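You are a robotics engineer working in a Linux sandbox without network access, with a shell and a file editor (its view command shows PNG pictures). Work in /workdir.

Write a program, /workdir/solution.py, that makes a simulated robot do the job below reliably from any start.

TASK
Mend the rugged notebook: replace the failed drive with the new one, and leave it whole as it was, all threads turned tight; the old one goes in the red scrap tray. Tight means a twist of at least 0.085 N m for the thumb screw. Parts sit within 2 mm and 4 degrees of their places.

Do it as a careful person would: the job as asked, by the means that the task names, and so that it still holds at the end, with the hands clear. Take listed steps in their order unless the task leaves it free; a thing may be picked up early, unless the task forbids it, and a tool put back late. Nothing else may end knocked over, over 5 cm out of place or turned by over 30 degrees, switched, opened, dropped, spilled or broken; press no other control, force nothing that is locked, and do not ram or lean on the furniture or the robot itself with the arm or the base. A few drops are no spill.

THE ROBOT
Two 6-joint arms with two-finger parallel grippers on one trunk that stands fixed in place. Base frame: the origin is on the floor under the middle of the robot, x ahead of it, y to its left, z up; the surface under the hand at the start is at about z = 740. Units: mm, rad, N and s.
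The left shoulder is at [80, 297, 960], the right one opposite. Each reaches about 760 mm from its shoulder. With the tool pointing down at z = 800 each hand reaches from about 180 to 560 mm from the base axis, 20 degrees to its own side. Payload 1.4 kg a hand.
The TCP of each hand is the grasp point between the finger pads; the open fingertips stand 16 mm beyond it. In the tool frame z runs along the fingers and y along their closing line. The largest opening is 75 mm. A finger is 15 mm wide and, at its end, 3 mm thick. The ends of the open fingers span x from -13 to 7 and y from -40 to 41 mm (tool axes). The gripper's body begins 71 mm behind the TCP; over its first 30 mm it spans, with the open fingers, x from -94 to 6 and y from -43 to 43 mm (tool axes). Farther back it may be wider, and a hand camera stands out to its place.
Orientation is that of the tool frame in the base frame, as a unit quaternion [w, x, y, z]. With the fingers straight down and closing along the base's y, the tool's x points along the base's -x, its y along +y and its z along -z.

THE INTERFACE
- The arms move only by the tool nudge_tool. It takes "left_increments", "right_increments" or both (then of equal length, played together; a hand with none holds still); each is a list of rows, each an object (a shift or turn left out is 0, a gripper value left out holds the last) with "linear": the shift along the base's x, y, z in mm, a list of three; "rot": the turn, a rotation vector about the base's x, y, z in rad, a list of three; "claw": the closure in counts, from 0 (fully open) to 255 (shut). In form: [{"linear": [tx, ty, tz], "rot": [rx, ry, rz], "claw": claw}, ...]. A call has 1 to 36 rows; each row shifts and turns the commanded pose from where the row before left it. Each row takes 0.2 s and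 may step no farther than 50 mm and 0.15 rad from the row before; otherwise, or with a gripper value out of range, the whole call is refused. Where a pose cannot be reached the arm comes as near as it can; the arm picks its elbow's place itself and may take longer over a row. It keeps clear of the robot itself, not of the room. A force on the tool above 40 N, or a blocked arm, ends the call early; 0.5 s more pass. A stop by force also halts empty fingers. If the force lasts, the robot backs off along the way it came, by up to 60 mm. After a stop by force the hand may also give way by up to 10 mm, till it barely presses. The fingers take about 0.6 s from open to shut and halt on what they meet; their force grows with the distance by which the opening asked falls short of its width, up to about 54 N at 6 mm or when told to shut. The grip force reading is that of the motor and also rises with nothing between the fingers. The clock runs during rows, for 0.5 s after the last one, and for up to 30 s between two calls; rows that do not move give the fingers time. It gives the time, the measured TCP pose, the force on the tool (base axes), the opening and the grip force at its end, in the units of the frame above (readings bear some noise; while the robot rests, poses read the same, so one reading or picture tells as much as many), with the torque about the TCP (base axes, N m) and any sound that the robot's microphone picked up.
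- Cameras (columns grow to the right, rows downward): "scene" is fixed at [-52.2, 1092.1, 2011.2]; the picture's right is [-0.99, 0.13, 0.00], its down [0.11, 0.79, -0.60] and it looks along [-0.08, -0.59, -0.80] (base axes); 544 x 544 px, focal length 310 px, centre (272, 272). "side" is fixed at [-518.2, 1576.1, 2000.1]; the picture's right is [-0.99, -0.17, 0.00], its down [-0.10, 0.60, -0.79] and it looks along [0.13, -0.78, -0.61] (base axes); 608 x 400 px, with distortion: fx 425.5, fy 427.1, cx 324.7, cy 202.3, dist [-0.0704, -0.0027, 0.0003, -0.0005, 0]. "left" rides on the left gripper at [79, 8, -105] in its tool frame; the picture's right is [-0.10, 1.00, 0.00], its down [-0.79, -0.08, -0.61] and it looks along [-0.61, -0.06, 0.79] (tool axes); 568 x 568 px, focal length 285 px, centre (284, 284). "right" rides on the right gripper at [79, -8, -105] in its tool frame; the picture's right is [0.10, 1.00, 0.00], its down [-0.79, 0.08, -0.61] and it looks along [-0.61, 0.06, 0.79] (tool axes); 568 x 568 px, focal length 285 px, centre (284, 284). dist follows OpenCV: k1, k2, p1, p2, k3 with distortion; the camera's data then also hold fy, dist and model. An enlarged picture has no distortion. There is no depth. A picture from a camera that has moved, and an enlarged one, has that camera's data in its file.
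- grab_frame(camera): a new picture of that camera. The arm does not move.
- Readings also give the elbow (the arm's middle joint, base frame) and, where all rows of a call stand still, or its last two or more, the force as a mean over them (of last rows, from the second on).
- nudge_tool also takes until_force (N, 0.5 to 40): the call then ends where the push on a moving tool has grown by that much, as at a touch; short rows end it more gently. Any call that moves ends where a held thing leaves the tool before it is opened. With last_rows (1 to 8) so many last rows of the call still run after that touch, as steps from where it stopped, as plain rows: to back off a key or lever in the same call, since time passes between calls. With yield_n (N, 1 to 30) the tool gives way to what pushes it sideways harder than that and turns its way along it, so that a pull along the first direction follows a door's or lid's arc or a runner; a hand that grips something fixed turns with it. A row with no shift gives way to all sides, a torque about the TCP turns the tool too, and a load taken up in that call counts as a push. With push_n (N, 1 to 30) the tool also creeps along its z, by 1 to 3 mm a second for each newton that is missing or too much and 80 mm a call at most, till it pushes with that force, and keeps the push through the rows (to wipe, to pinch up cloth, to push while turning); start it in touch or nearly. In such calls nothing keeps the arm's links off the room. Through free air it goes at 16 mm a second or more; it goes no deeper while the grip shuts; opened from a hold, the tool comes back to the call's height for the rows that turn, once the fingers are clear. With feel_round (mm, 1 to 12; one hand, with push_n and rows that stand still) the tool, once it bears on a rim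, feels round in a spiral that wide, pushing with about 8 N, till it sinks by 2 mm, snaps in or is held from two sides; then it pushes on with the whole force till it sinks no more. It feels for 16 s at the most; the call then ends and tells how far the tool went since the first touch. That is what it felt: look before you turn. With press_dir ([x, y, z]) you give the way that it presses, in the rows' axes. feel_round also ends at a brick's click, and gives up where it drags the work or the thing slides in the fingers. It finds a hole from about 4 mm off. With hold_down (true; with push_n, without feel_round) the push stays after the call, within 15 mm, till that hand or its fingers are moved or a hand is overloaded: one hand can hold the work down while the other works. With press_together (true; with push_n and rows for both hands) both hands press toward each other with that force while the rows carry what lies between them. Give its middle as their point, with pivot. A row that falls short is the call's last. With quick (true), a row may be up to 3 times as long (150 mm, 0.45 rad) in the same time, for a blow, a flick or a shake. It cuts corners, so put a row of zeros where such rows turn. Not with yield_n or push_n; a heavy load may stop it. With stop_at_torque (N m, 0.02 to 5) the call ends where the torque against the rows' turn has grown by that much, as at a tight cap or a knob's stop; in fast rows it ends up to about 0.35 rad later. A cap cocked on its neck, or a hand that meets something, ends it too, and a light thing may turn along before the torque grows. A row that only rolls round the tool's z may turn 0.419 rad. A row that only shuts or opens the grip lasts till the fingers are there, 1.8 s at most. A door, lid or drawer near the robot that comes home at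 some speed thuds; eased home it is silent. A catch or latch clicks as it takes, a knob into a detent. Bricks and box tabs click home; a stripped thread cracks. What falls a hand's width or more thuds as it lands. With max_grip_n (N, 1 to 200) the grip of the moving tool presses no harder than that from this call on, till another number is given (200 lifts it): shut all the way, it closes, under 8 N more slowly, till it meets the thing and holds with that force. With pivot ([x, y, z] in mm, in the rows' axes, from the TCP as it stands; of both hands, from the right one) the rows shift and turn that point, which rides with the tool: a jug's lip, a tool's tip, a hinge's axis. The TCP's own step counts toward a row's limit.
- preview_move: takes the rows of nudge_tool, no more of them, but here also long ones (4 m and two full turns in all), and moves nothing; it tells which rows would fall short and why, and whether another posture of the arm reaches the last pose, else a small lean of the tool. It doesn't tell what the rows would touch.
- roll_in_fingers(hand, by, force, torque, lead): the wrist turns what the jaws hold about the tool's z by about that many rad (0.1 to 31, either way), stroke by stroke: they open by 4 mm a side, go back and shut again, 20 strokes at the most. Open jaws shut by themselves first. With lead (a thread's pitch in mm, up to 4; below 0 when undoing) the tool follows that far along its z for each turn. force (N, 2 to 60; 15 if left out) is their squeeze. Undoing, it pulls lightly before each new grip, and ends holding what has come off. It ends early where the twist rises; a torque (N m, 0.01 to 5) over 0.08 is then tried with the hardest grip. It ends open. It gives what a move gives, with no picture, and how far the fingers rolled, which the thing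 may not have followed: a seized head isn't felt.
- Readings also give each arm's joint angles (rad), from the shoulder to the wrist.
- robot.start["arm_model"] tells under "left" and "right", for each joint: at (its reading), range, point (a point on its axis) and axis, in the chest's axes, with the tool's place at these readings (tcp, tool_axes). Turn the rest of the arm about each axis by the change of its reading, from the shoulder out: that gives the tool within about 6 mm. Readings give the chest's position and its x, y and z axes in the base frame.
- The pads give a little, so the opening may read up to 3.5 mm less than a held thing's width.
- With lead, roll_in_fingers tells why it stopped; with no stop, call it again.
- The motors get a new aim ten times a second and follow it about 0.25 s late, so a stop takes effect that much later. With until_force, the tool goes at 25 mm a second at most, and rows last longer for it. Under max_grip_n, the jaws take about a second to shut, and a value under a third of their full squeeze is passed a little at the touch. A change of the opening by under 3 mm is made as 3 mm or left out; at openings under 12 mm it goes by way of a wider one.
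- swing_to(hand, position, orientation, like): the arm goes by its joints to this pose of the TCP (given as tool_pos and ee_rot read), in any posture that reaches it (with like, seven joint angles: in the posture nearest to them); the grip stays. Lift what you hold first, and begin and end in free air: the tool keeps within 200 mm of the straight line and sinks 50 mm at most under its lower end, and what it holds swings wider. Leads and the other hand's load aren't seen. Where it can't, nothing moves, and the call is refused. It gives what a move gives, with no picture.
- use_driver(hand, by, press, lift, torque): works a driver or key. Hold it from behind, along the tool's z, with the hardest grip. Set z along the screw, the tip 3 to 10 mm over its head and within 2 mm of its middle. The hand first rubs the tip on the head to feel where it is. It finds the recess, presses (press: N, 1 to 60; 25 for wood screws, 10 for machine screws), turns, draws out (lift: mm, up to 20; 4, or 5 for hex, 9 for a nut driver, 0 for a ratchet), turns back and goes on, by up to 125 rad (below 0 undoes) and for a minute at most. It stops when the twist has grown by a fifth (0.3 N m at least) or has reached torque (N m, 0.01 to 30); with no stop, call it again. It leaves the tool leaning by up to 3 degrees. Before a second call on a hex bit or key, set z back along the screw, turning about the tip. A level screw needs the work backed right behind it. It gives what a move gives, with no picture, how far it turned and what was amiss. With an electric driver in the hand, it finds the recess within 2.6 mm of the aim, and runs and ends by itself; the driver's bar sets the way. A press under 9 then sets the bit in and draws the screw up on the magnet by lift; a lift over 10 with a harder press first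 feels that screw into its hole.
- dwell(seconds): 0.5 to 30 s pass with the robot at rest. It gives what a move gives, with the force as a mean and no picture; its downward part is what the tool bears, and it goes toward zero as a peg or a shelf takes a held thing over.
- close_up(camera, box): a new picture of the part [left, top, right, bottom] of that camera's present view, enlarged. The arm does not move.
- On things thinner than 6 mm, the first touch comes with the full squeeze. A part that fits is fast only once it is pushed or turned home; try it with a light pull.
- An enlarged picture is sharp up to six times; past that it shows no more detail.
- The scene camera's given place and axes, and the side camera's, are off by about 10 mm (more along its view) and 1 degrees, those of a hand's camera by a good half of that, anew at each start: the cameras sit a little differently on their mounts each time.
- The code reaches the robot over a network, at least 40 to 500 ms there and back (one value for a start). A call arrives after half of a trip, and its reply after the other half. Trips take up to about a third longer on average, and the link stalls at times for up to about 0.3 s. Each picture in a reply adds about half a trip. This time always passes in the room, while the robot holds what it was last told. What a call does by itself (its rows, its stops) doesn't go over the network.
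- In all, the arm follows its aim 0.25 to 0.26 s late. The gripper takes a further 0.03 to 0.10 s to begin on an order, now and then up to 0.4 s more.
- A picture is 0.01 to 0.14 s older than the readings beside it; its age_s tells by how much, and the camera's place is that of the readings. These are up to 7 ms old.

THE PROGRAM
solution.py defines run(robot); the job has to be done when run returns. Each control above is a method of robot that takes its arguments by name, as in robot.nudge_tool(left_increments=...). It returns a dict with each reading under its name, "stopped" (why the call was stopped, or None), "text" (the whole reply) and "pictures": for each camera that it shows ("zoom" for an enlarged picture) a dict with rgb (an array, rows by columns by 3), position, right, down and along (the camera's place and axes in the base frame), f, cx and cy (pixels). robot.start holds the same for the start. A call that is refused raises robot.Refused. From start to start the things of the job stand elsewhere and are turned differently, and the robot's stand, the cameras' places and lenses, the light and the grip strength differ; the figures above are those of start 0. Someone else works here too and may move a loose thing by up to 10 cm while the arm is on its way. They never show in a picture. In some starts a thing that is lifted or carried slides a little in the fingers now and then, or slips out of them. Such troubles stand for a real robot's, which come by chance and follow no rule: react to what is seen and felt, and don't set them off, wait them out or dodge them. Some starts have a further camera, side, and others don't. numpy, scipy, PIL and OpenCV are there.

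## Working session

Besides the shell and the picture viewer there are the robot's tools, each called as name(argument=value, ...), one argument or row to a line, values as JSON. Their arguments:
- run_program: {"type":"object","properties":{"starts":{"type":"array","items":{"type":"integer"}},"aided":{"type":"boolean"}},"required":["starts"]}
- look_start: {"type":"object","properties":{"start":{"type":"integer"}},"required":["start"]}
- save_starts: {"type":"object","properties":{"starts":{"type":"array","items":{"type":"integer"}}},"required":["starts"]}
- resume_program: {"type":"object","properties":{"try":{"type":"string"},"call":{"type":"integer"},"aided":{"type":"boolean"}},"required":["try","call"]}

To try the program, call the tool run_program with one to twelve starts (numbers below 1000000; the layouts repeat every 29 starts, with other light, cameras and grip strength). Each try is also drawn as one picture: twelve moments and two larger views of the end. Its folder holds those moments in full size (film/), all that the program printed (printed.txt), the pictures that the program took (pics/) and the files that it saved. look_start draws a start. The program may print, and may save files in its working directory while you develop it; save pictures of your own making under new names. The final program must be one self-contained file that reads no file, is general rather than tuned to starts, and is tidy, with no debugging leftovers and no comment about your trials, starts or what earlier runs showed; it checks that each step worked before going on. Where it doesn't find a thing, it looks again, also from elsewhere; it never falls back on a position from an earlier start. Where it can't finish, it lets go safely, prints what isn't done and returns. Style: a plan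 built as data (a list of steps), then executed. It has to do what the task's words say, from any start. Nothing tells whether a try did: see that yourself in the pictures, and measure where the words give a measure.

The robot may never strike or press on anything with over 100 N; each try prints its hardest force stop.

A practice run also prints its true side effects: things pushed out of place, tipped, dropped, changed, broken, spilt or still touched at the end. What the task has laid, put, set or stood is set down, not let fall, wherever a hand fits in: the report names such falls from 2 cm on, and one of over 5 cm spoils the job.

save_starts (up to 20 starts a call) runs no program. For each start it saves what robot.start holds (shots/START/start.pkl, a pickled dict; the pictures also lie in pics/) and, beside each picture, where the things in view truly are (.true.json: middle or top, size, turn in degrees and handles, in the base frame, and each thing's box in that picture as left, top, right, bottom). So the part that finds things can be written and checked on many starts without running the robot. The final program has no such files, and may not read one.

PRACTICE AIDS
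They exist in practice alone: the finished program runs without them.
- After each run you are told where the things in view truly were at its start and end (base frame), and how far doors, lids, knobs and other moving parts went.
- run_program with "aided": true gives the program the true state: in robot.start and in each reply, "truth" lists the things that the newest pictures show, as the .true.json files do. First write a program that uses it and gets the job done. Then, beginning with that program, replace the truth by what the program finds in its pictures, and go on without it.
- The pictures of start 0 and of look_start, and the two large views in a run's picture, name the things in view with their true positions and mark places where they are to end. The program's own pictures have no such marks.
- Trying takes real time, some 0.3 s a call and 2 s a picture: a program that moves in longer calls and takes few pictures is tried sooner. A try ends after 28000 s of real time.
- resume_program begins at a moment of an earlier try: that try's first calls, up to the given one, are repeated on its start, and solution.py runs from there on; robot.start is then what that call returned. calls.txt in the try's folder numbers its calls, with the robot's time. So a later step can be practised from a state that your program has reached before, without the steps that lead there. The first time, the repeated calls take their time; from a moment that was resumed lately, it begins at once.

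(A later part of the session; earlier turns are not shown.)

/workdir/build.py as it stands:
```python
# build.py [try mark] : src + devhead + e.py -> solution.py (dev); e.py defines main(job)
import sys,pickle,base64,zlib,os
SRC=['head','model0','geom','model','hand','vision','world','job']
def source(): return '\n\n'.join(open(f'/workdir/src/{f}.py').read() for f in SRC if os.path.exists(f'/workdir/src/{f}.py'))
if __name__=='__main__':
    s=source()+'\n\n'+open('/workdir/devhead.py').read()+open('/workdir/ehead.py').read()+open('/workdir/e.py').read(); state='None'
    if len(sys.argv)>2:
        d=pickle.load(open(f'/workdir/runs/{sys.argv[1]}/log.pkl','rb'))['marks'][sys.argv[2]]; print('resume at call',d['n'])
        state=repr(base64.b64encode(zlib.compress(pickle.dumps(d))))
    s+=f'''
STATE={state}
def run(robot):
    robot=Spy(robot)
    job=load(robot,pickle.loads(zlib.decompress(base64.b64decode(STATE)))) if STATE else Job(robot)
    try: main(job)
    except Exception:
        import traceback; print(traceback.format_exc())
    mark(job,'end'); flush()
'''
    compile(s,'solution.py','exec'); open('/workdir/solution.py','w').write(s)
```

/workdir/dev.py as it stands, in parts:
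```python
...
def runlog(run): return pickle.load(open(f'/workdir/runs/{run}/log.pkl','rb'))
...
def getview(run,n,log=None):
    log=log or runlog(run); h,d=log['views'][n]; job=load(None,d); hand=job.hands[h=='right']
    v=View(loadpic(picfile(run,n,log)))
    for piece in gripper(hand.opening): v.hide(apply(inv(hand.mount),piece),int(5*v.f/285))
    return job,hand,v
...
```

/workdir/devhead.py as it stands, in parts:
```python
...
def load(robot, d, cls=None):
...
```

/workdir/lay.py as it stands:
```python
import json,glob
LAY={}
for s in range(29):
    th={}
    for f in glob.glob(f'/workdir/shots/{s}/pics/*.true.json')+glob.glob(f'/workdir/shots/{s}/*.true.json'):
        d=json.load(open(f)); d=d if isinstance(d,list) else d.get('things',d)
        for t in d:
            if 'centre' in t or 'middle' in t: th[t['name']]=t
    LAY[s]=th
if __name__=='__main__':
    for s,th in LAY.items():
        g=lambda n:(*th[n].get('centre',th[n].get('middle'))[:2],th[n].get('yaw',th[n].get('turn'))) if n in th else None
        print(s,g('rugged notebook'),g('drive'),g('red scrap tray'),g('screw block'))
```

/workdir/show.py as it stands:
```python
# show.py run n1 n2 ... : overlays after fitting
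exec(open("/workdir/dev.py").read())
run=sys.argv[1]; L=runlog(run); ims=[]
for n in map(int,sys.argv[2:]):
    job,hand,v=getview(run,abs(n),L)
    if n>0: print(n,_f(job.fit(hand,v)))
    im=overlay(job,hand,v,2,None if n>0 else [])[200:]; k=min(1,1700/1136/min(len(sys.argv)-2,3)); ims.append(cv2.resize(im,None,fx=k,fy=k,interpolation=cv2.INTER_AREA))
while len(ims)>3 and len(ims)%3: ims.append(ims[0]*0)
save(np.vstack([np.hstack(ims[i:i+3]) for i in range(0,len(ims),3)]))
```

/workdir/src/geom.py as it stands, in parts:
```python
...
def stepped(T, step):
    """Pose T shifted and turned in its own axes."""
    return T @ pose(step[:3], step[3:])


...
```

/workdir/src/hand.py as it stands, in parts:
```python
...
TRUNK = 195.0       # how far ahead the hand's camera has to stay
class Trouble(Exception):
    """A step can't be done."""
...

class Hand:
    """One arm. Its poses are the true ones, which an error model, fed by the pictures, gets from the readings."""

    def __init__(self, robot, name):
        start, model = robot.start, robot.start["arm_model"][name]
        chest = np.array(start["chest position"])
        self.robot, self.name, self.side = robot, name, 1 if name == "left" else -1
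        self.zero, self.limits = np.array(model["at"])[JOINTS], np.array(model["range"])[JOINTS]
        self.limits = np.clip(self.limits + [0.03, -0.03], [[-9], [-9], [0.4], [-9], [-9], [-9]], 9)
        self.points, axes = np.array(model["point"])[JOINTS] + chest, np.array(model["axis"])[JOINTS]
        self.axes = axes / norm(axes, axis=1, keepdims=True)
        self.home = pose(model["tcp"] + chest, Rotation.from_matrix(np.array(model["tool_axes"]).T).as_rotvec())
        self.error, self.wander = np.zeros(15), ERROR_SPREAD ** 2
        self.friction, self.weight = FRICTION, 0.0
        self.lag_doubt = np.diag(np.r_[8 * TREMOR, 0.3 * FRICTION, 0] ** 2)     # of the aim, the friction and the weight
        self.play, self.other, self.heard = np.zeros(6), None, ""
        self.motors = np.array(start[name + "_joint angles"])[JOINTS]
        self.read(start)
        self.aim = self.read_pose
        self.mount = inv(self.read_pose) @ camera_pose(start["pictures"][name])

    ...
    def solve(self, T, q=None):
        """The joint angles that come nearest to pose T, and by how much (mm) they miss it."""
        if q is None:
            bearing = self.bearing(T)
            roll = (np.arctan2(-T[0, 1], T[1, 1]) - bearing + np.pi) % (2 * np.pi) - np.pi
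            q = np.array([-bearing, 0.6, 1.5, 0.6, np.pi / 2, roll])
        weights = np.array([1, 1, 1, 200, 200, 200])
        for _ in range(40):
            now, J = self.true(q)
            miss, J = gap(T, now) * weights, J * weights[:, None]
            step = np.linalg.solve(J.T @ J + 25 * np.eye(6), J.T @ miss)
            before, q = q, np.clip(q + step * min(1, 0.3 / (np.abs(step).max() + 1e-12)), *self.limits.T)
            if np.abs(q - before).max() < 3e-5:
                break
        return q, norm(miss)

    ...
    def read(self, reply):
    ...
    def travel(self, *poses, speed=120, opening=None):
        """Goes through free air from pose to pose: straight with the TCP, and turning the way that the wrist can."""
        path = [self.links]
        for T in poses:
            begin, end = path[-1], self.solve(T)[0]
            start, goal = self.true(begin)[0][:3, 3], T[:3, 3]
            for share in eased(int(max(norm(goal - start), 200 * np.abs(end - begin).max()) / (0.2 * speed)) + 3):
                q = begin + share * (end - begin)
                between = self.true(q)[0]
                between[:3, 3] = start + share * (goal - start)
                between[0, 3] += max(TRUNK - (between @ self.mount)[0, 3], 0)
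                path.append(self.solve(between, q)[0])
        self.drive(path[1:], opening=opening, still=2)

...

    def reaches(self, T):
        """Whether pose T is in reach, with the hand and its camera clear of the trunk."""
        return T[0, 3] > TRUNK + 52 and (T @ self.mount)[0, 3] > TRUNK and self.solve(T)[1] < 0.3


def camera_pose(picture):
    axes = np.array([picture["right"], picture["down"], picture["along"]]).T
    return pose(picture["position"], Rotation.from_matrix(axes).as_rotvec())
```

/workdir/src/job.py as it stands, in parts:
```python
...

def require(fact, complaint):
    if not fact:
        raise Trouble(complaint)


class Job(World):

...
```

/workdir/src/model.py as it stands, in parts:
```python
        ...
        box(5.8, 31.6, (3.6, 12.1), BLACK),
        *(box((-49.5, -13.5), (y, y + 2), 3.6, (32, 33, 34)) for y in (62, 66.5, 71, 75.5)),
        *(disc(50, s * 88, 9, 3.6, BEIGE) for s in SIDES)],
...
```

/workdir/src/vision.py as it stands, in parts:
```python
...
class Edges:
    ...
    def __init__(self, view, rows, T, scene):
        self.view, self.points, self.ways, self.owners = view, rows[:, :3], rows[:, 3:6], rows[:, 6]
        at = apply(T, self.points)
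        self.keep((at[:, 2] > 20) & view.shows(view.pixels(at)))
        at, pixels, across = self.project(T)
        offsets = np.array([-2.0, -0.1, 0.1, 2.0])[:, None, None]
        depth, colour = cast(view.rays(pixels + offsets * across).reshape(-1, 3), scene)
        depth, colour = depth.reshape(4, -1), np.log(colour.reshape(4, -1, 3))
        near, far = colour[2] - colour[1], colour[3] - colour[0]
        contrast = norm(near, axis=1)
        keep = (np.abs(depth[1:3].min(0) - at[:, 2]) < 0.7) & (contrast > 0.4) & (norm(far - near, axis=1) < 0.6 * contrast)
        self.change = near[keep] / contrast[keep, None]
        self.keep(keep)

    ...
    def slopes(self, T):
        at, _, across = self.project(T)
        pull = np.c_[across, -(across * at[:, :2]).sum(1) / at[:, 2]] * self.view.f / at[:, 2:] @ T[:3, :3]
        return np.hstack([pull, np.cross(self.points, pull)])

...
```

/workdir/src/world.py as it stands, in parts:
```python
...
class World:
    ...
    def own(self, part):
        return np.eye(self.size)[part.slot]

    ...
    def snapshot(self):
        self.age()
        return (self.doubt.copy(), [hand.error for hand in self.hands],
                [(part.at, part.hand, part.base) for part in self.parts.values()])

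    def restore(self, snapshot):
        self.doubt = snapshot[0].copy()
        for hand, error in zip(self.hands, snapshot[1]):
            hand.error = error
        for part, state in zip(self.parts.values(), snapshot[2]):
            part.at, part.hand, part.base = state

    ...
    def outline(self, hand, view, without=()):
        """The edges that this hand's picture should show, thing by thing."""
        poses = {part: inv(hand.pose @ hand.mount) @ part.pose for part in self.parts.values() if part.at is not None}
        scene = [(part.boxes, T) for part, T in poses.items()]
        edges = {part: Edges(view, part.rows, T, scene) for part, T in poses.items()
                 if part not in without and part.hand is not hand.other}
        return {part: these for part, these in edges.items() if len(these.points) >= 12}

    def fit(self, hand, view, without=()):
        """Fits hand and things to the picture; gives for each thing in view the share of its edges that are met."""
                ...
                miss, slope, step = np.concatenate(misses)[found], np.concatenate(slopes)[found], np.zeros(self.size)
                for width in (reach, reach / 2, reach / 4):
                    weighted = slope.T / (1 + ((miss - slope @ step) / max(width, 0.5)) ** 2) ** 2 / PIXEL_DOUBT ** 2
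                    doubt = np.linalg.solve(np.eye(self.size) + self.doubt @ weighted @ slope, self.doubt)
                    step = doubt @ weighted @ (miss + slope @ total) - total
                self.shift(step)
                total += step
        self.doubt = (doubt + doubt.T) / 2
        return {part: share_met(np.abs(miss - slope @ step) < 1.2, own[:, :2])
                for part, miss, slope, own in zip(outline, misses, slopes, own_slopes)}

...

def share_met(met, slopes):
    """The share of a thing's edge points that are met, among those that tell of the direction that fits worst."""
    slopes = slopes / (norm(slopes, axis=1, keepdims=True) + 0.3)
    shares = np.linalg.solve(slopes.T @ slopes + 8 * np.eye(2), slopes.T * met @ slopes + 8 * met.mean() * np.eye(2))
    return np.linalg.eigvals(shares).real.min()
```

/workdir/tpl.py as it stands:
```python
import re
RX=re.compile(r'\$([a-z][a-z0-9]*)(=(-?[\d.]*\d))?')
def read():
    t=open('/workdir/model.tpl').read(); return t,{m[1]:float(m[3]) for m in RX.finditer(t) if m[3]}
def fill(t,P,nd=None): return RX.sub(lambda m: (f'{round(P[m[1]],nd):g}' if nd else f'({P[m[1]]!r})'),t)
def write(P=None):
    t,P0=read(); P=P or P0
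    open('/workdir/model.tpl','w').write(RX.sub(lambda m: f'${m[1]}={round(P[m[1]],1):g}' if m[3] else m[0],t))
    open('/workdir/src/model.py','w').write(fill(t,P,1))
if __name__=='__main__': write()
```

```bash
cd /workdir && ls runs/030_start0 runs/030_start0/film && tail -5 runs/030_start0/calls.txt | cut -c1-300; python - <<'EOF'
exec(open('dev.py').read())
for r,ns in (('030_start0',(18,19)),('030_start2',(97,98,99,101))):
    L=runlog(r)
    for l in L['log']:
        if l[0] in ns:
            print(l[0],l[1],{k:len(v) for k,v in l[2].items() if 'incr' in k}); print(l[3]['text'][:1200]); print()
EOF
```

```text
runs/030_start0:
calls.txt
film
film.png
log.pkl
pics
printed.txt
solution.py

runs/030_start0/film:
00_0s.png
01_6s.png
02_14s.png
03_14s.png
04_19s.png
05_28s.png
06_33s.png
07_39s.png
08_45s.png
09_45s.png
10_51s.png
11_51s.png
15 32.9 s grab_frame
16 38.8 s nudge_tool
17 39.3 s grab_frame
18 44.9 s nudge_tool
19 50.9 s nudge_tool
18 nudge_tool {'left_increments': 20}
time_s: 44.9
left_tool_pos: [310.8, 417.9, 980.5]
left_ee_rot: [0.104, 0.02, 0.994, -0.007]
left_contact_force: [2.9, 0.9, 0.8]
left_mean force: [2.47, 1.01, 0.82]
left_torque: [0.0, -0.03, -0.05]
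left_opening: 74.9
left_grasp_force: 0.0
left_joint angles: [-0.431, -0.002, 0.0, 1.808, 1.154, 1.468, -0.461]
left_elbow: [77.8, 308.0, 1223.9]
right_tool_pos: [311.4, -421.7, 980.0]
right_ee_rot: [0.098, 0.004, 0.995, -0.003]
right_contact_force: [-1.7, 1.9, -0.9]
right_mean force: [-1.88, 1.92, -1.28]
right_torque: [-0.05, -0.02, -0.05]
right_opening: 74.9
right_grasp_force: 0.1
right_joint angles: [-0.431, 0.012, 0.0, 1.798, 1.152, 1.496, -0.417]
right_elbow: [81.0, -310.1, 1224.1]
left joints allow a turn about the tool's z of: [1.571, -2.618]
chest position: [0.0, -0.0, 960.1]
chest axes: [[1.0, 0.0, 0.0], [0.0, 1.0, 0.0], [0.0, 0.0, 1.0]]

19 nudge_tool {'right_increments': 26}
time_s: 50.9
left_tool_pos: [311.0, 417.4, 980.4]
left_ee_rot: [0.104, 0.021, 0.994, -0.008]
left_contact_force: [0.0, 0.0, -0.2]
left_mean force: [2.09, 1.17, 1.6]
left_torque: [0.0, 0.04, -0.02]
left_opening: 74.9
left_grasp_force: 0.1
left_joint angles: [-0.429, 0.0, 0.0, 1.808, 1.154, 1.466, -0.463]
left_elbow: [77.8, 308.0, 1223.9]
right_tool_pos: [403.6, 17.0, 760.0]
right_ee_rot: [-0.043, -0.366, 0.929, -0.024]
right_contact_force: [-0.3, -0.1, 0.5]
right_mean force: [-6.76, -19.73, 33.5]
right_torque: [-0.04, -0.03, 0.08]
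right_opening: 74.9
right_grasp_force: 0.0
right_joint angles: [0.749, 1.466, 0.0, 0.316, 1.457, 1.583, 0.0]
right_elbow: [267.1, -107.1, 988.0]
right joints allow a turn about the tool's z of: [2.094, -2.094]
chest position: [0.0, 0.1, 960.1]
chest axes: [[1.0, 0.0001, 0.0], [-0.0001, 1.0, 0.0], [0.0, 0.0, 1.0]]
stops so far: 1, the hardest at 46 N
stopped in row 26 (right hand): the force on the tool passed its limit at 46 N (the readings are from after the stop); the commanded pose is now the measured one

97 nudge_tool {'left_increments': 5}
time_s: 283.4
left_tool_pos: [562.7, 202.2, 837.3]
left_ee_rot: [0.087, -0.627, 0.772, 0.055]
left_contact_force: [-3.0, 2.1, -0.9]
left_mean force: [-2.42, 0.69, -0.79]
left_torque: [-0.04, 0.03, 0.03]
left_opening: 49.8
left_grasp_force: 0.1
left_joint angles: [0.173, 1.087, 0.0, 0.723, 1.3, 1.773, 1.534]
left_elbow: [310.1, 256.1, 1082.8]
right_tool_pos: [313.3, -424.6, 980.0]
right_ee_rot: [0.106, -0.048, 0.993, -0.007]
right_contact_force: [-1.9, 1.8, -1.6]
right_mean force: [-1.7, 1.97, -1.73]
right_torque: [-0.03, -0.01, -0.06]
right_opening: 0.0
right_grasp_force: 40.1
right_joint angles: [-0.431, 0.002, 0.0, 1.806, 1.138, 1.485, -0.518]
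right_elbow: [79.0, -309.1, 1224.2]
left joints allow a turn about the tool's z of: [0.349, -0.349]
chest position: [-0.1, -0.0, 959.9]
chest axes: [[1.0, 0.0, 0.0], [0.0, 1.0, 0.0], [0.0, 0.0, 1.0]]

98 nudge_tool {'left_increments': 17}
time_s: 287.4
left_tool_pos: [556.5, 17.0, 830.8]
left_ee_rot: [0.301, -0.305, 0.901, 0.068]
left_contact_force: [3.5, -2.9, -0.6]
left_mean force: [3.27, -1.89, -0.17]
left_torque: [-0.03, 0.09, 0.01]
left_opening: 49.8
left_grasp_force: 0.0
left_joint angles: [0.614, 1.218, 0.0, 0.55, 1.094, 2.14, 1.187]
left_elbow: [279.1, 145.9, 1051.0]
right_tool_pos: [313.3, -424.6, 980.0]
right_ee_rot: [0.106, -0.048, 0.993, -0.007]
right_contact_force: [-1.6, 2.2, -1.7]
right_mean force: [-1.64, 1.78, -1.65]
right_torque: [-0.07, 0.01, 0.0]
right_opening: 0.0
right_grasp_force: 40.7
right_joint angles: [-0.431, 0.002, 0.0, 1.806, 1.138, 1.485, -0.518]
right_elbow: [79.0, -309.1, 1224.2]
left joints allow a turn about the tool's z of: [0.0, -0.873]
chest position: [-0.1, -0.0, 959.9]
chest axes: [[1.0, 0.0, 0.0], [0.0, 1.0, 0.0], [0.0, 0.0, 1.0]]

99 nudge_tool {'left_increments': 7}
time_s: 289.4
left_tool_pos: [556.5, 16.0, 835.1]
left_ee_rot: [0.301, -0.309, 0.9, 0.066]
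left_contact_force: [2.6, -1.5, 0.0]
left_mean force: [1.56, -1.22, -0.08]
left_torque: [0.03, 0.03, -0.03]
left_opening: 49.8
left_grasp_force: 0.1
left_joint angles: [0.616, 1.223, 0.0, 0.522, 1.117, 2.138, 1.194]
left_elbow: [278.9, 145.0, 1049.7]
right_tool_pos: [313.3, -424.6, 980.1]
right_ee_rot: [0.106, -0.048, 0.993, -0.007]
right_contact_force: [-1.7, 1.4, -2.7]
right_mean force: [-1.45, 1.5, -1.9]
right_torque: [-0.04, 0.0, -0.05]
right_opening: 0.0
right_grasp_force: 40.6
right_joint angles: [-0.431, 0.002, 0.0, 1.806, 1.138, 1.485, -0.518]
right_elbow: [79.0, -309.1, 1224.2]
left joints allow a turn about the tool's z of: [0.0, -0.698]
chest position: [-0.1, -0.0, 959.9]
chest axes: [[1.0, 0.0, 0.0], [0.0, 1.0, 0.0], [0.0, 0.0, 1.0]]

101 nudge_tool {'left_increments': 33}
time_s: 297.3
left_tool_pos: [535.1, 67.1, 810.5]
left_ee_rot: [0.156, 0.677, 0.668, -0.267]
left_contact_force: [0.7, 5.0, 10.6]
left_mean force: [1.02, 4.2, 11.3]
left_torque: [0.03, -0.42, 0.19]
left_opening: 50.1
left_grasp_force: 1.3
left_joint angles: [0.335, 1.325, 0.0, 0.407, 1.356, 0.946, -1.23]
left_elbow: [321.0, 209.1, 1024.0]
right_tool_pos: [313.3, -424.6, 980.1]
right_ee_rot: [0.106, -0.048, 0.993, -0.007]
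right_contact_force: [-1.5, 1.5, -1.3]
right_mean force: [-1.72, 1.49, -1.42]
right_torque: [-0.01, -0.02, -0.03]
right_opening: 0.0
right_grasp_force: 40.6
right_joint angles: [-0.431, 0.002, 0.0, 1.806, 1.138, 1.485, -0.518]
right_elbow: [79.0, -309.1, 1224.2]
left joints allow a turn about the tool's z of: [0.698, 0.0]
chest position: [-0.2, 0.1, 959.9]
chest axes: [[1.0, 0.0, 0.0001], [0.0, 1.0, -0.0001], [-0.0001, 0.0001, 1.0]]
```

View /workdir/runs/030_start0/film.png

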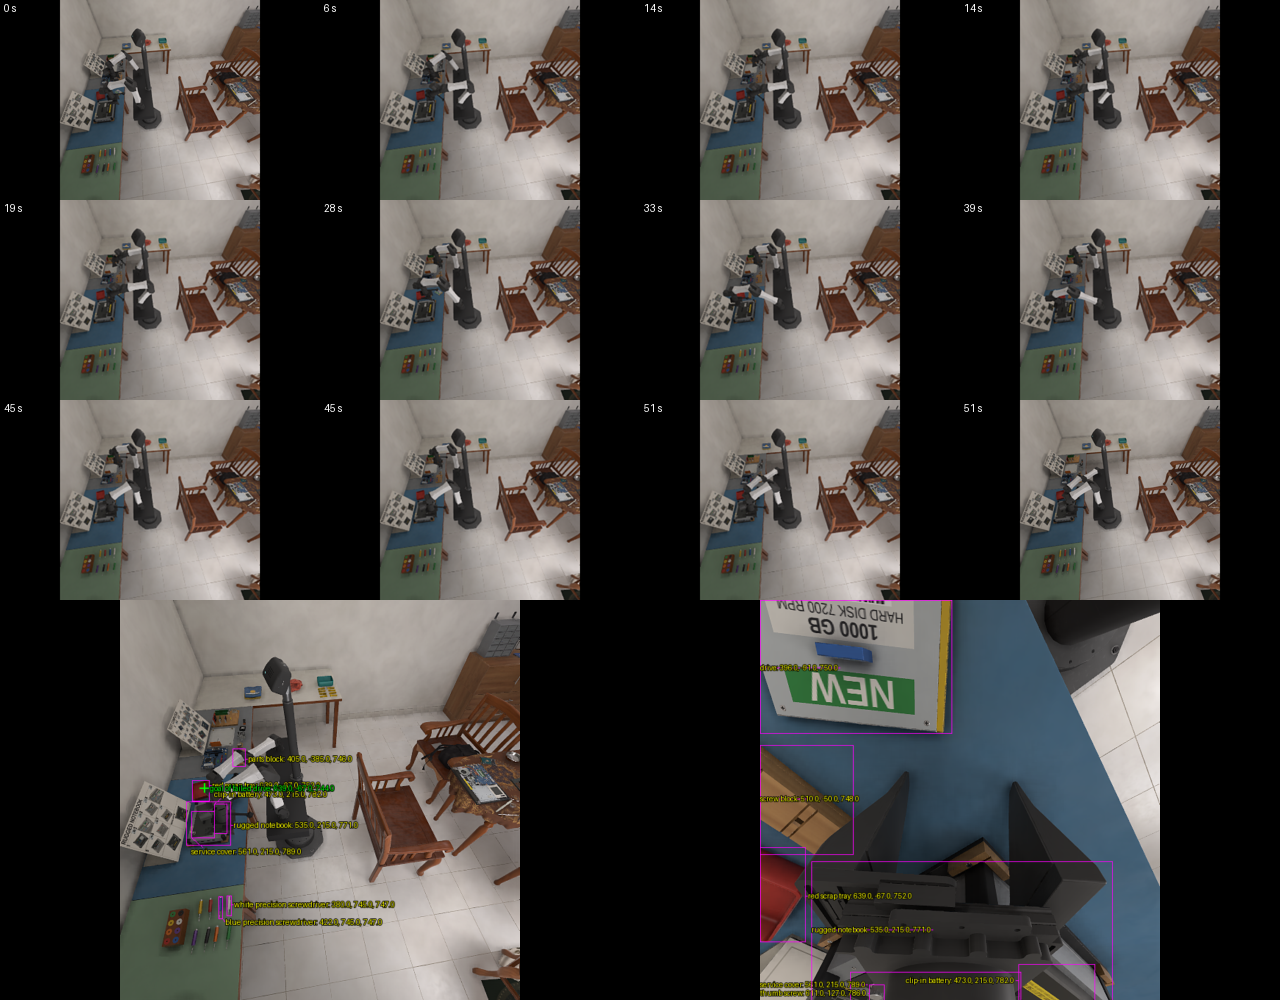

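```bash
cd /workdir && python - <<'EOF'
p='src/hand.py'; s=open(p).read()
s=s.replace('[[-9], [-9], [0.4], [-9], [-9], [-9]]','[[-9], [-9], [0.35], [-9], [-9], [-9]]')
s=s.replace('''            step = np.linalg.solve(J.T @ J + 25 * np.eye(6), J.T @ miss)
            before, q''','''            free = np.ones(6, bool)
            for _ in range(2):
                step = np.linalg.solve((J * free).T @ (J * free) + 25 * np.eye(6), (J * free).T @ miss)
                free &= np.clip(q + step, *self.limits.T) != q
            before, q''')
s=s.replace('''            begin, end = path[-1], self.solve(T)[0]
''','''            begin, (end, miss) = path[-1], self.solve(T)
            require(miss < 8, f"the {self.name} hand doesn't reach that far")
''')
s=s.replace('''    def reaches(self, T):
        """Whether pose T is in reach, with the hand and its camera clear of the trunk."""
        return T[0, 3] > TRUNK + 52 and (T @ self.mount)[0, 3] > TRUNK and self.solve(T)[1] < 0.3
''','''    def reaches(self, T):
        """Whether pose T is in reach with some to spare, and the hand and its camera are clear of the trunk there."""
        if T[0, 3] < TRUNK + 52 or (T @ self.mount)[0, 3] < TRUNK:
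            return False
        q, miss = self.solve(T)
        return miss < 0.3 and q[2] > 0.52
''')
s=s.replace('''class Hand:''','''def require(fact, complaint):
    if not fact:
        raise Trouble(complaint)


class Hand:''')
open(p,'w').write(s)
p='src/job.py'; s=open(p).read()
s=s.replace('''def require(fact, complaint):
    if not fact:
        raise Trouble(complaint)


''','')
open(p,'w').write(s)
EOF
python lay.py; python - <<'EOF'
exec(open('/workdir/dev.py').read())
for r in ('030_start1','030_start2','030_start13'):
    L=runlog(r); S=L['short']
    chi=np.array([s[2] for s in S]); E=np.array([s[4] for s in S if s[2]<80])*[1,1,1,1e3,1e3,1e3]
    print(r,len(S),'chi',np.percentile(chi,[50,90,99]),'rms',E.std(0),'max',np.abs(E).max(0), 'fric',[s[5]*1e3 for s in S if s[1]=='left'][-1])
    print([(s[0],round(s[2]),round(s[6],1)) for s in S if s[2]>20 or s[6]])
m=pickle.load(open('/workdir/shots/1/start.pkl','rb'))['arm_model']['left']; print(m['range'])
EOF
grep -v "turn\|back" runs/030_start13/printed.txt | cut -c1-170
```

```text
0 (535.0, 215.0, -90.0) (396.0, -91.0, -44.0) (639.0, -67.0, -78.0) (510.0, -50.0, -90.0)
1 (435.0, 165.0, -90.0) (290.0, -130.0, -110.0) (548.0, -148.0, -107.0) (410.0, -100.0, -90.0)
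2 (485.0, 115.0, -90.0) (334.0, -162.0, -56.0) (559.0, -190.0, -90.0) (460.0, -150.0, -90.0)
3 (485.0, 165.0, -90.0) (346.0, -85.0, -114.0) (561.0, -163.0, -86.0) (460.0, -100.0, -90.0)
4 (535.0, 215.0, -90.0) (376.0, -40.0, 77.0) None (510.0, -50.0, -90.0)
5 (435.0, 165.0, -90.0) (295.0, -132.0, 125.0) (585.0, -131.0, -91.0) (410.0, -100.0, -90.0)
6 (435.0, 165.0, -90.0) (299.0, -145.0, 43.0) (515.0, -141.0, -90.0) (410.0, -100.0, -90.0)
7 (435.0, 165.0, -90.0) (293.0, -140.0, -137.0) (523.0, -141.0, -91.0) (410.0, -100.0, -90.0)
8 (435.0, 165.0, -90.0) (288.0, -136.0, -50.0) (505.0, -156.0, -87.0) (410.0, -100.0, -90.0)
9 (485.0, 115.0, -90.0) (347.0, -133.0, -144.0) (563.0, -167.0, -93.0) (460.0, -150.0, -90.0)
10 (435.0, 165.0, -90.0) (294.0, -178.0, 24.0) (564.0, -108.0, -93.0) (410.0, -100.0, -90.0)
11 (485.0, 215.0, -90.0) (354.0, -87.0, 37.0) (578.0, -58.0, -100.0) (460.0, -50.0, -90.0)
12 None (347.0, -211.0, -155.0) (567.0, -201.0, -76.0) (460.0, -150.0, -90.0)
13 (385.0, 215.0, -90.0) (237.0, -125.0, 110.0) (474.0, -65.0, -86.0) (360.0, -50.0, -90.0)
14 (435.0, 165.0, -90.0) (293.0, -130.0, 171.0) (568.0, -120.0, -101.0) (410.0, -100.0, -90.0)
15 (485.0, 215.0, -90.0) (348.0, -54.0, -130.0) (577.0, -106.0, -86.0) (460.0, -50.0, -90.0)
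16 (485.0, 115.0, -90.0) (377.0, -146.0, -95.0) (599.0, -180.0, -88.0) (460.0, -150.0, -90.0)
17 (535.0, 215.0, -90.0) (395.0, -127.0, -45.0) None (510.0, -50.0, -90.0)
18 (435.0, 165.0, -90.0) (301.0, -136.0, 11.0) (516.0, -148.0, -93.0) (410.0, -100.0, -90.0)
19 (485.0, 115.0, -90.0) (329.0, -221.0, 6.0) (560.0, -173.0, -89.0) (460.0, -150.0, -90.0)
20 (485.0, 115.0, -90.0) (352.0, -198.0, 106.0) None (460.0, -150.0, -90.0)
21 (485.0, 115.0, -90.0) (326.0, -132.0, 58.0) None (460.0, -150.0, -90.0)
22 (435.0, 165.0, -90.0) (302.0, -78.0, -25.0) (560.0, -120.0, -93.0) (410.0, -100.0, -90.0)
23 (435.0, 165.0, -90.0) (306.0, -73.0, 133.0) (567.0, -141.0, -89.0) (410.0, -100.0, -90.0)
24 (485.0, 115.0, -90.0) (364.0, -168.0, 123.0) (565.0, -175.0, -96.0) (460.0, -150.0, -90.0)
25 (485.0, 115.0, -90.0) (360.0, -158.0, -99.0) (565.0, -200.0, -98.0) (460.0, -150.0, -90.0)
26 (435.0, 165.0, -90.0) (326.0, -104.0, -100.0) (546.0, -146.0, -84.0) (410.0, -100.0, -90.0)
27 (435.0, 165.0, -90.0) (297.0, -69.0, 143.0) (509.0, -157.0, -84.0) (410.0, -100.0, -90.0)
28 None (352.0, -206.0, 27.0) (561.0, -150.0, -97.0) (460.0, -150.0, -90.0)
030_start1 72 chi [2.78 6.53 8.69] rms [1.27 0.8  1.06 2.41 4.73 2.38] max [ 6.54  1.92  3.92  7.32 25.19  5.71] fric [ 4.36 15.52  8.24  7.98  5.08  7.12]
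[(43, 3, np.float64(2.7))]
030_start2 52 chi [   3.07    8.96 2058.02] rms [1.55 0.79 1.82 3.18 4.82 3.36] max [ 4.99  2.04  6.63 10.1  19.67  7.44] fric [ 4.31 15.27  7.3   5.31  4.48  6.15]
[(44, 3, np.float64(2.2)), (101, 4183, np.float64(0.0))]
030_start13 117 chi [2.2  4.87 7.58] rms [1.05 0.73 1.02 2.58 4.48 2.47] max [ 5.84  2.65  3.72  9.4  19.65  6.62] fric [ 3.5  13.59  9.47  8.19  5.33  7.03]
[(48, 2, np.float64(2.3)), (156, 0, np.float64(1.5)), (222, 2, np.float64(0.1))]
[[-2.58309, 3.01942], [-1.53589, 2.05949], [0.0, 0.0], [0.03491, 3.05433], [-1.53589, 1.53589], [0.03491, 3.10669], [-2.05949, 2.05949]]
[5] calibrate 1.47 [ 2.6  -4.26  7.71  0.01  0.14  0.25]
[10] calibrate 2.80 [ 2.29 -9.23 -4.23 -0.22 -0.01  0.28]
[13] guess notebook 0.63 [391.76 215.61] 0.00 notebook:0.98 cover:0.91 battery:0.96 left screw:1.00 right screw:1.00
[13] guess notebook 0.36 [371.76 210.61] 0.31 notebook:0.11 cover:0.21 battery:0.03 left screw:0.00 right screw:1.00
[13] guess notebook 0.33 [366.76 245.61] 1.68 notebook:0.27 cover:0.14 battery:0.03 left screw:0.30 right screw:0.00
[15] look notebook:0.96 cover:0.99 battery:0.92 left screw:1.00
[17] look notebook:0.80 cover:0.72 battery:0.89 left screw:0.71
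[20] look notebook:0.81 cover:0.98 battery:0.99 left screw:0.56
[22] look notebook:0.69 cover:0.99 battery:0.58 right screw:1.00
[22] #### done 0 find the notebook cpu 2.90 time 45.40 [('service cover', [411.0, 215.0, 789.0], -90.0, 0), ('drive', [237.0, -125.0, 750.0], 110.0, 0), ('clip-in battery
[22] == mark 0
[25] sites 44
[25] route 51.60 [-0.    2.61 36.79 -0.2  -0.2  -1.56] [320.04 456.04   0.  ] 1.59
[27] look notebook:0.94 cover:0.98 battery:0.90 right screw:1.00
[29] look notebook:0.72 cover:0.95 battery:0.94 right screw:1.00
[32]   align 0.86 [-0.77  0.28 -0.88 -0.24  0.31  0.03]
[33] look notebook:0.75 cover:0.93 battery:0.97 right screw:1.00
[33]   align 0.89 [-0.75  0.43 -0.88 -0.22  0.26  0.02]
[34]   at grip [-1.69  0.45 -0.9  -0.03  0.2  -0.18] [ 0.45 -0.58  3.18]
[35]   shut 51.80 [-0.5   0.19 -1.07 -0.13 -0.06 -0.21]
[36] look notebook:0.75 cover:0.98 battery:0.94 right screw:1.00
[38] look notebook:0.72 cover:0.95 right screw:1.00
[41]   holding [-2.19 -5.06 -5.91 -1.29  0.61 -0.31] [-0.14 -0.04 18.54]
[42] EXTRA heard:pop
[42]   pulled [-4.29  1.38 59.96  0.36  1.13 -0.  ] [ 0.18  0.12 -4.65] pop
[47] look notebook:0.72 cover:0.97 battery:0.99
[49] look notebook:0.66 cover:0.76 battery:0.97
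[50]   put [-1.01 -1.28  0.72 -0.05  0.11 -0.06] [ 0.37 -0.09  2.08]
[54] look notebook:0.72 cover:1.00 battery:0.98
[54] #### done 1 take out the battery cpu 2.46 time 113.60 [('service cover', [411.0, 215.0, 789.0], -90.0, 0), ('drive', [237.0, -125.0, 750.0], 110.0, 0), ('clip-in bat
[54] == mark 1
[54] stroke 0.25 -1.49 1.51
[58] look notebook:0.59 cover:0.58 battery:0.76 left screw:0.88
[60] look notebook:0.75 cover:1.00 left screw:1.00 right screw:1.00
[60]   screw [ 0.08  0.18  0.34  0.2  -0.1   0.01] [('thumb screw', [461.0, 303.0, 786.0], -90.0, 0), ('thumb screw', [461.0, 127.0, 786.0], -90.0, 0)]
[94] look notebook:0.76 cover:1.00 left screw:0.96 right screw:1.00
[96] look notebook:0.80 cover:0.55 battery:0.95 left screw:1.00
[96]   screw [ 0.11 -0.15  4.01 -0.14 -0.02  0.  ] [('thumb screw', [461.0, 303.0, 791.0], -39.0, 0), ('thumb screw', [461.0, 127.0, 786.0], -90.0, 0)]
[96] #### done 2 undo the cover's left screw cpu 2.93 time 281.20 [('service cover', [411.0, 215.0, 789.0], -90.0, 0), ('drive', [237.0, -125.0, 750.0], 110.0, 0), ('clip
[96] == mark 2
[96] stroke 0.25 -1.91 1.09
[100] look notebook:0.82 cover:0.41 battery:0.87 right screw:0.87
[102] look notebook:0.86 cover:0.72 right screw:1.00
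[102]   screw [ 0.09 -0.   -0.35  0.27 -0.12  0.01] [('thumb screw', [461.0, 303.0, 791.0], -39.0, 0), ('thumb screw', [461.0, 127.0, 786.0], -90.0, 0)]
[140] look notebook:0.88 cover:0.75 right screw:1.00
[142] look notebook:0.82 cover:0.41 battery:0.80 right screw:1.00
[142]   screw [-0.01 -0.18  3.59  0.03  0.06  0.  ] [('thumb screw', [461.0, 303.0, 791.0], -39.0, 0), ('thumb screw', [461.0, 127.0, 791.0], 132.0, 0)]
[142] #### done 3 undo the cover's right screw cpu 2.90 time 456.80 [('service cover', [411.0, 215.0, 789.0], -90.0, 0), ('drive', [237.0, -125.0, 750.0], 110.0, 0), ('cl
[142] == mark 3
[142] route 11.60 [-0.    2.61 21.79 -0.2  -0.2  -1.56] [ 0.   0.  28.4] 0.00
[145] look notebook:0.75 cover:0.65 right screw:0.95
[147] look notebook:0.82 cover:0.53 left screw:0.92 right screw:0.87
[148]   align 0.66 [ 0.24 -0.42 -1.75 -0.41  0.19  0.02]
[149]   at grip [-0.97  0.01 -0.63  0.01  0.07 -0.21] [ 0.42 -0.21  2.91]
[150]   shut 11.20 [-0.41  0.01 -0.62 -0.02 -0.06 -0.19]
[151] look notebook:0.49 cover:0.58 left screw:0.94
[152]   lifted [-2.65  0.61 11.27  0.15  0.64  0.  ] [-0.46 -0.12 -3.  ]
[155] look notebook:0.61 cover:0.70 caddy:0.87 inner screw:0.79
[157] look notebook:0.63 cover:0.82 caddy:0.80 inner screw:0.67
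[158]   put [-0.41 -0.49 -1.13 -0.09  0.22  0.26] [0.64 1.33 2.64]
[162] look notebook:0.56 cover:0.72 caddy:0.80 old drive:0.56 inner screw:0.94
[162] #### done 4 take off the cover cpu 2.05 time 497.60 [('steel caddy', [411.0, 169.0, 771.0], -90.0, 0), ('service cover', [323.0, 450.0, 774.0], 1.0, 0), ('drive', [
[162] == mark 4
[162] stroke 0.25 -1.72 1.28
[165] look notebook:0.64 cover:0.98 caddy:0.95 old drive:1.00 inner screw:1.00
[167] look notebook:0.63 caddy:0.73 old drive:0.60 inner screw:1.00
[167]   screw [ 0.03  0.01  0.03  0.33 -0.25 -0.  ] [('thumb screw', [411.0, 223.0, 773.0], -90.0, 0), ('thumb screw', [234.0, 498.0, 771.0], 52.0, 0), ('thumb screw', [4
[204] look notebook:0.66 caddy:0.78 old drive:0.73 inner screw:1.00
[206] look notebook:0.66 cover:0.96 caddy:0.92 old drive:0.97 inner screw:1.00
[206]   screw [ 0.07 -0.24  4.21  0.47 -0.03 -0.  ] [('thumb screw', [411.0, 223.0, 778.0], 131.0, 0), ('thumb screw', [234.0, 498.0, 771.0], 52.0, 0), ('thumb screw', [4
[206] #### done 5 undo the caddy's screw cpu 3.07 time 669.60 [('steel caddy', [411.0, 169.0, 771.0], -90.0, 0), ('service cover', [323.0, 450.0, 774.0], 1.0, 0), ('drive
[206] == mark 5
[209] sites 16
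[209] route 5 [ -2.61 -39.4   30.19   0.    -0.25   0.  ] [318.59 577.47   0.  ] 1.58
[211] look notebook:0.72 caddy:0.91 old drive:0.97 inner screw:1.00
[213] look notebook:0.50 caddy:0.92 old drive:0.95 inner screw:1.00
[214]   align 0.36 [ 0.27  0.14 -0.63 -0.23 -0.28 -0.09]
[215]   at grip [-1.1   0.35 -0.34  0.03  0.05 -0.29] [-1.51  0.42  2.55]
[216]   shut 3.90 [-1.11  0.79 -0.38 -0.05  0.16 -0.21]
[217] look notebook:0.58 caddy:0.92 old drive:0.83 inner screw:0.32
[217]   without notebook:0.58 caddy:0.92 old drive:0.87
[218]   lifted [-0.76  0.4  12.18  0.02  0.04 -0.  ] [ 0.63 -0.55 -2.19]
[221] look cover:0.79 caddy:0.82
[223] look cover:0.72 caddy:0.83
[224]   put [-0.61 -1.05  1.41 -0.07 -0.09 -0.12] [ 0.48 -0.28  3.07]
[228] look cover:0.49 caddy:0.84
[228] #### done 6 take off the caddy cpu 2.26 time 714.20 [('steel caddy', [311.0, 574.0, 751.0], 0.0, 0), ('service cover', [323.0, 450.0, 774.0], 1.0, 0), ('drive', [23
[228] == mark 6
[231] sites 0
  File "solution.py", line 1326, in run
    try: main(job)
         ~~~~^^^^^
  File "solution.py", line 1320, in main
    def main(job): steps(job,0)
                   ~~~~~^^^^^^^
  File "solution.py", line 1319, in steps
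    t=time.process_time(); action(job,*args); note('#### done',k,text,'cpu',time.process_time()-t,'time',[l[3]['time_s'] for l in Spy.log if 'time_s' in l[3]][-1],truths(
                           ~~~~~~^^^^^^^^^^^
  File "solution.py", line 1186, in remove
    require(route, f"I find no place for the {name}")
    ~~~~~~~^^^^^^^^^^^^^^^^^^^^^^^^^^^^^^^^^^^^^^^^^^
  File "solution.py", line 864, in require
    raise Trouble(complaint)
<run_path>.Trouble: I find no place for the old drive

[231] == mark end
```

```bash
cd /workdir && python show.py 030_start13 100 151
```

```text
100 notebook:0.82 cover:0.41 battery:0.87 right screw:0.87
151 notebook:0.47 cover:0.50 left screw:0.94
```

View /tmp/a.png

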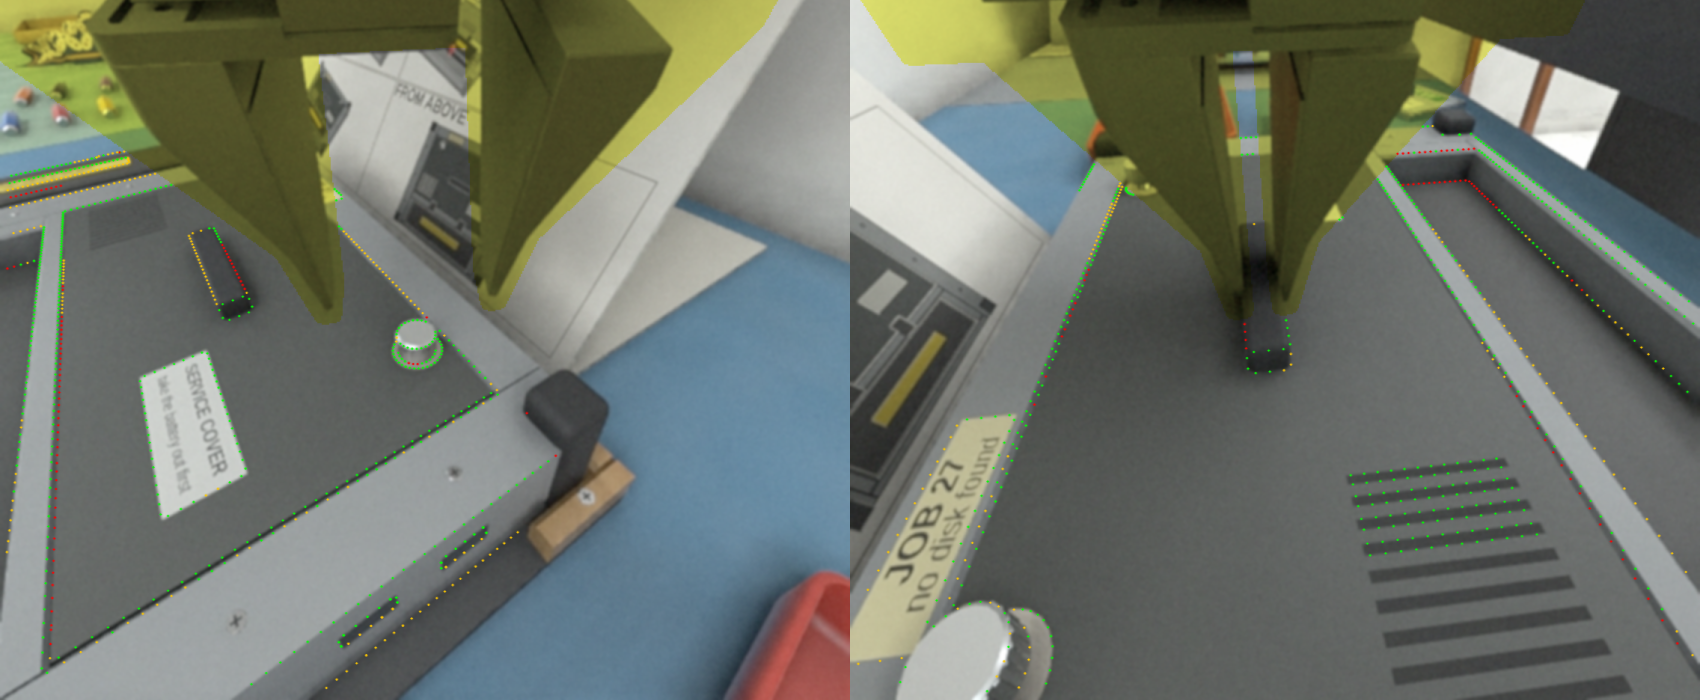

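```bash
cd /workdir && grep -n "75.5" model.tpl && sed -i 's/for y in (62, 66.5, 71, 75.5)/for y in np.arange(62, 94, 4.5)/' model.tpl && python tpl.py && python - <<'EOF'
p='src/vision.py'; s=open(p).read()
s=s.replace('''        self.change = near[keep] / contrast[keep, None]
''','''        self.change, self.weights = near[keep] / contrast[keep, None], np.minimum(contrast[keep] / 1.4, 1)
''')
open(p,'w').write(s)
p='src/world.py'; s=open(p).read()
s=s.replace('''share_met(np.abs(miss - slope @ step) < 1.2, own[:, :2])''','''share_met(np.abs(miss - slope @ step) < 1.2, own[:, :2], outline[part].weights)''')
s=s.replace('''def share_met(met, slopes):''','''def share_met(met, slopes, weights):''')
s=s.replace('''    slopes = slopes / (norm(slopes, axis=1, keepdims=True) + 0.3)
    shares = np.linalg.solve(slopes.T @ slopes + 8 * np.eye(2), slopes.T * met @ slopes + 8 * met.mean() * np.eye(2))
''','''    slopes = slopes * weights[:, None] / (norm(slopes, axis=1, keepdims=True) + 0.3)
    overall = 6 * np.average(met, weights=weights ** 2) * np.eye(2)
    shares = np.linalg.solve(slopes.T @ slopes + 6 * np.eye(2), slopes.T * met @ slopes + overall)
''')
open(p,'w').write(s)
EOF
cat > shares.py <<'EOF'
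exec(open('/workdir/dev.py').read())
from collections import defaultdict
R=defaultdict(list); rng=np.random.default_rng(0)
for run in sys.argv[1:]:
    L=runlog(run)
    for n in L['views']:
        job,hand,v=getview(run,n,L)
        if job.notebook.at is None or n<14: continue
        s=job.snapshot(); met=job.fit(hand,v)
        for p,m in met.items(): R[p.name].append((round(m,2),run[-7:],n))
        job.restore(s)
        c=[p for p in met if p.name in('cover','battery','caddy','old drive','new drive','tray')]
        if c:
            p=c[rng.integers(len(c))]; a=rng.uniform(0,6.3); d=rng.uniform(12,40); p.at=stepped(p.at,[d*np.cos(a),d*np.sin(a),0,0,0,0]); m=job.fit(hand,v).get(p)
            if m is not None: R['off '+p.name].append((round(m,2),run[-7:],n))
for k,v in sorted(R.items()):
    v=sorted((float(a),b,c) for a,b,c in v); print(k,len(v),'median',v[len(v)//2][0],v[-4:] if 'off' in k else v[:5])
EOF
python shares.py 030_start13 030_start1 030_start2
```

```text
68:        *(box((-49.5, -13.5), (y, y + 2), $ch, (32, 33, 34)) for y in (62, 66.5, 71, 75.5)),
battery 45 median 0.95 [(0.32, '_start2', 96), (0.68, '_start1', 22), (0.68, '_start2', 22), (0.68, 'start13', 22), (0.77, '_start1', 27)]
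caddy 15 median 0.92 [(0.7, 'start13', 167), (0.75, 'start13', 204), (0.77, 'start13', 162), (0.78, 'start13', 157), (0.85, 'start13', 155)]
cover 72 median 0.9 [(0.31, '_start2', 102), (0.52, 'start13', 228), (0.54, '_start1', 140), (0.62, 'start13', 96), (0.62, 'start13', 209)]
inner screw 11 median 1.0 [(0.2, 'start13', 217), (0.8, 'start13', 155), (0.88, 'start13', 157), (0.95, 'start13', 162), (1.0, 'start13', 165)]
left screw 27 median 0.98 [(0.65, '_start2', 96), (0.82, '_start2', 100), (0.85, 'start13', 20), (0.86, '_start2', 22), (0.9, '_start2', 17)]
notebook 74 median 0.83 [(0.49, 'start13', 213), (0.59, '_start1', 95), (0.59, 'start13', 217), (0.61, 'start13', 151), (0.64, 'start13', 162)]
off battery 25 median 0.07 [(0.16, '_start1', 27), (0.18, 'start13', 15), (0.2, '_start1', 15), (0.23, '_start1', 32)]
off caddy 5 median 0.05 [(0.02, 'start13', 155), (0.05, 'start13', 217), (0.12, 'start13', 228), (0.13, 'start13', 204)]
off cover 40 median 0.06 [(0.26, 'start13', 96), (0.33, '_start2', 43), (0.38, '_start1', 53), (0.49, '_start2', 15)]
off old drive 7 median 0.12 [(0.12, 'start13', 167), (0.15, 'start13', 209), (0.15, 'start13', 231), (0.2, 'start13', 211)]
old drive 10 median 0.91 [(0.66, 'start13', 162), (0.69, 'start13', 167), (0.8, 'start13', 204), (0.81, 'start13', 217), (0.91, 'start13', 209)]
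right screw 37 median 1.0 [(0.77, '_start2', 35), (0.85, '_start1', 22), (0.9, 'start13', 147), (0.91, '_start2', 22), (0.96, '_start1', 99)]
```

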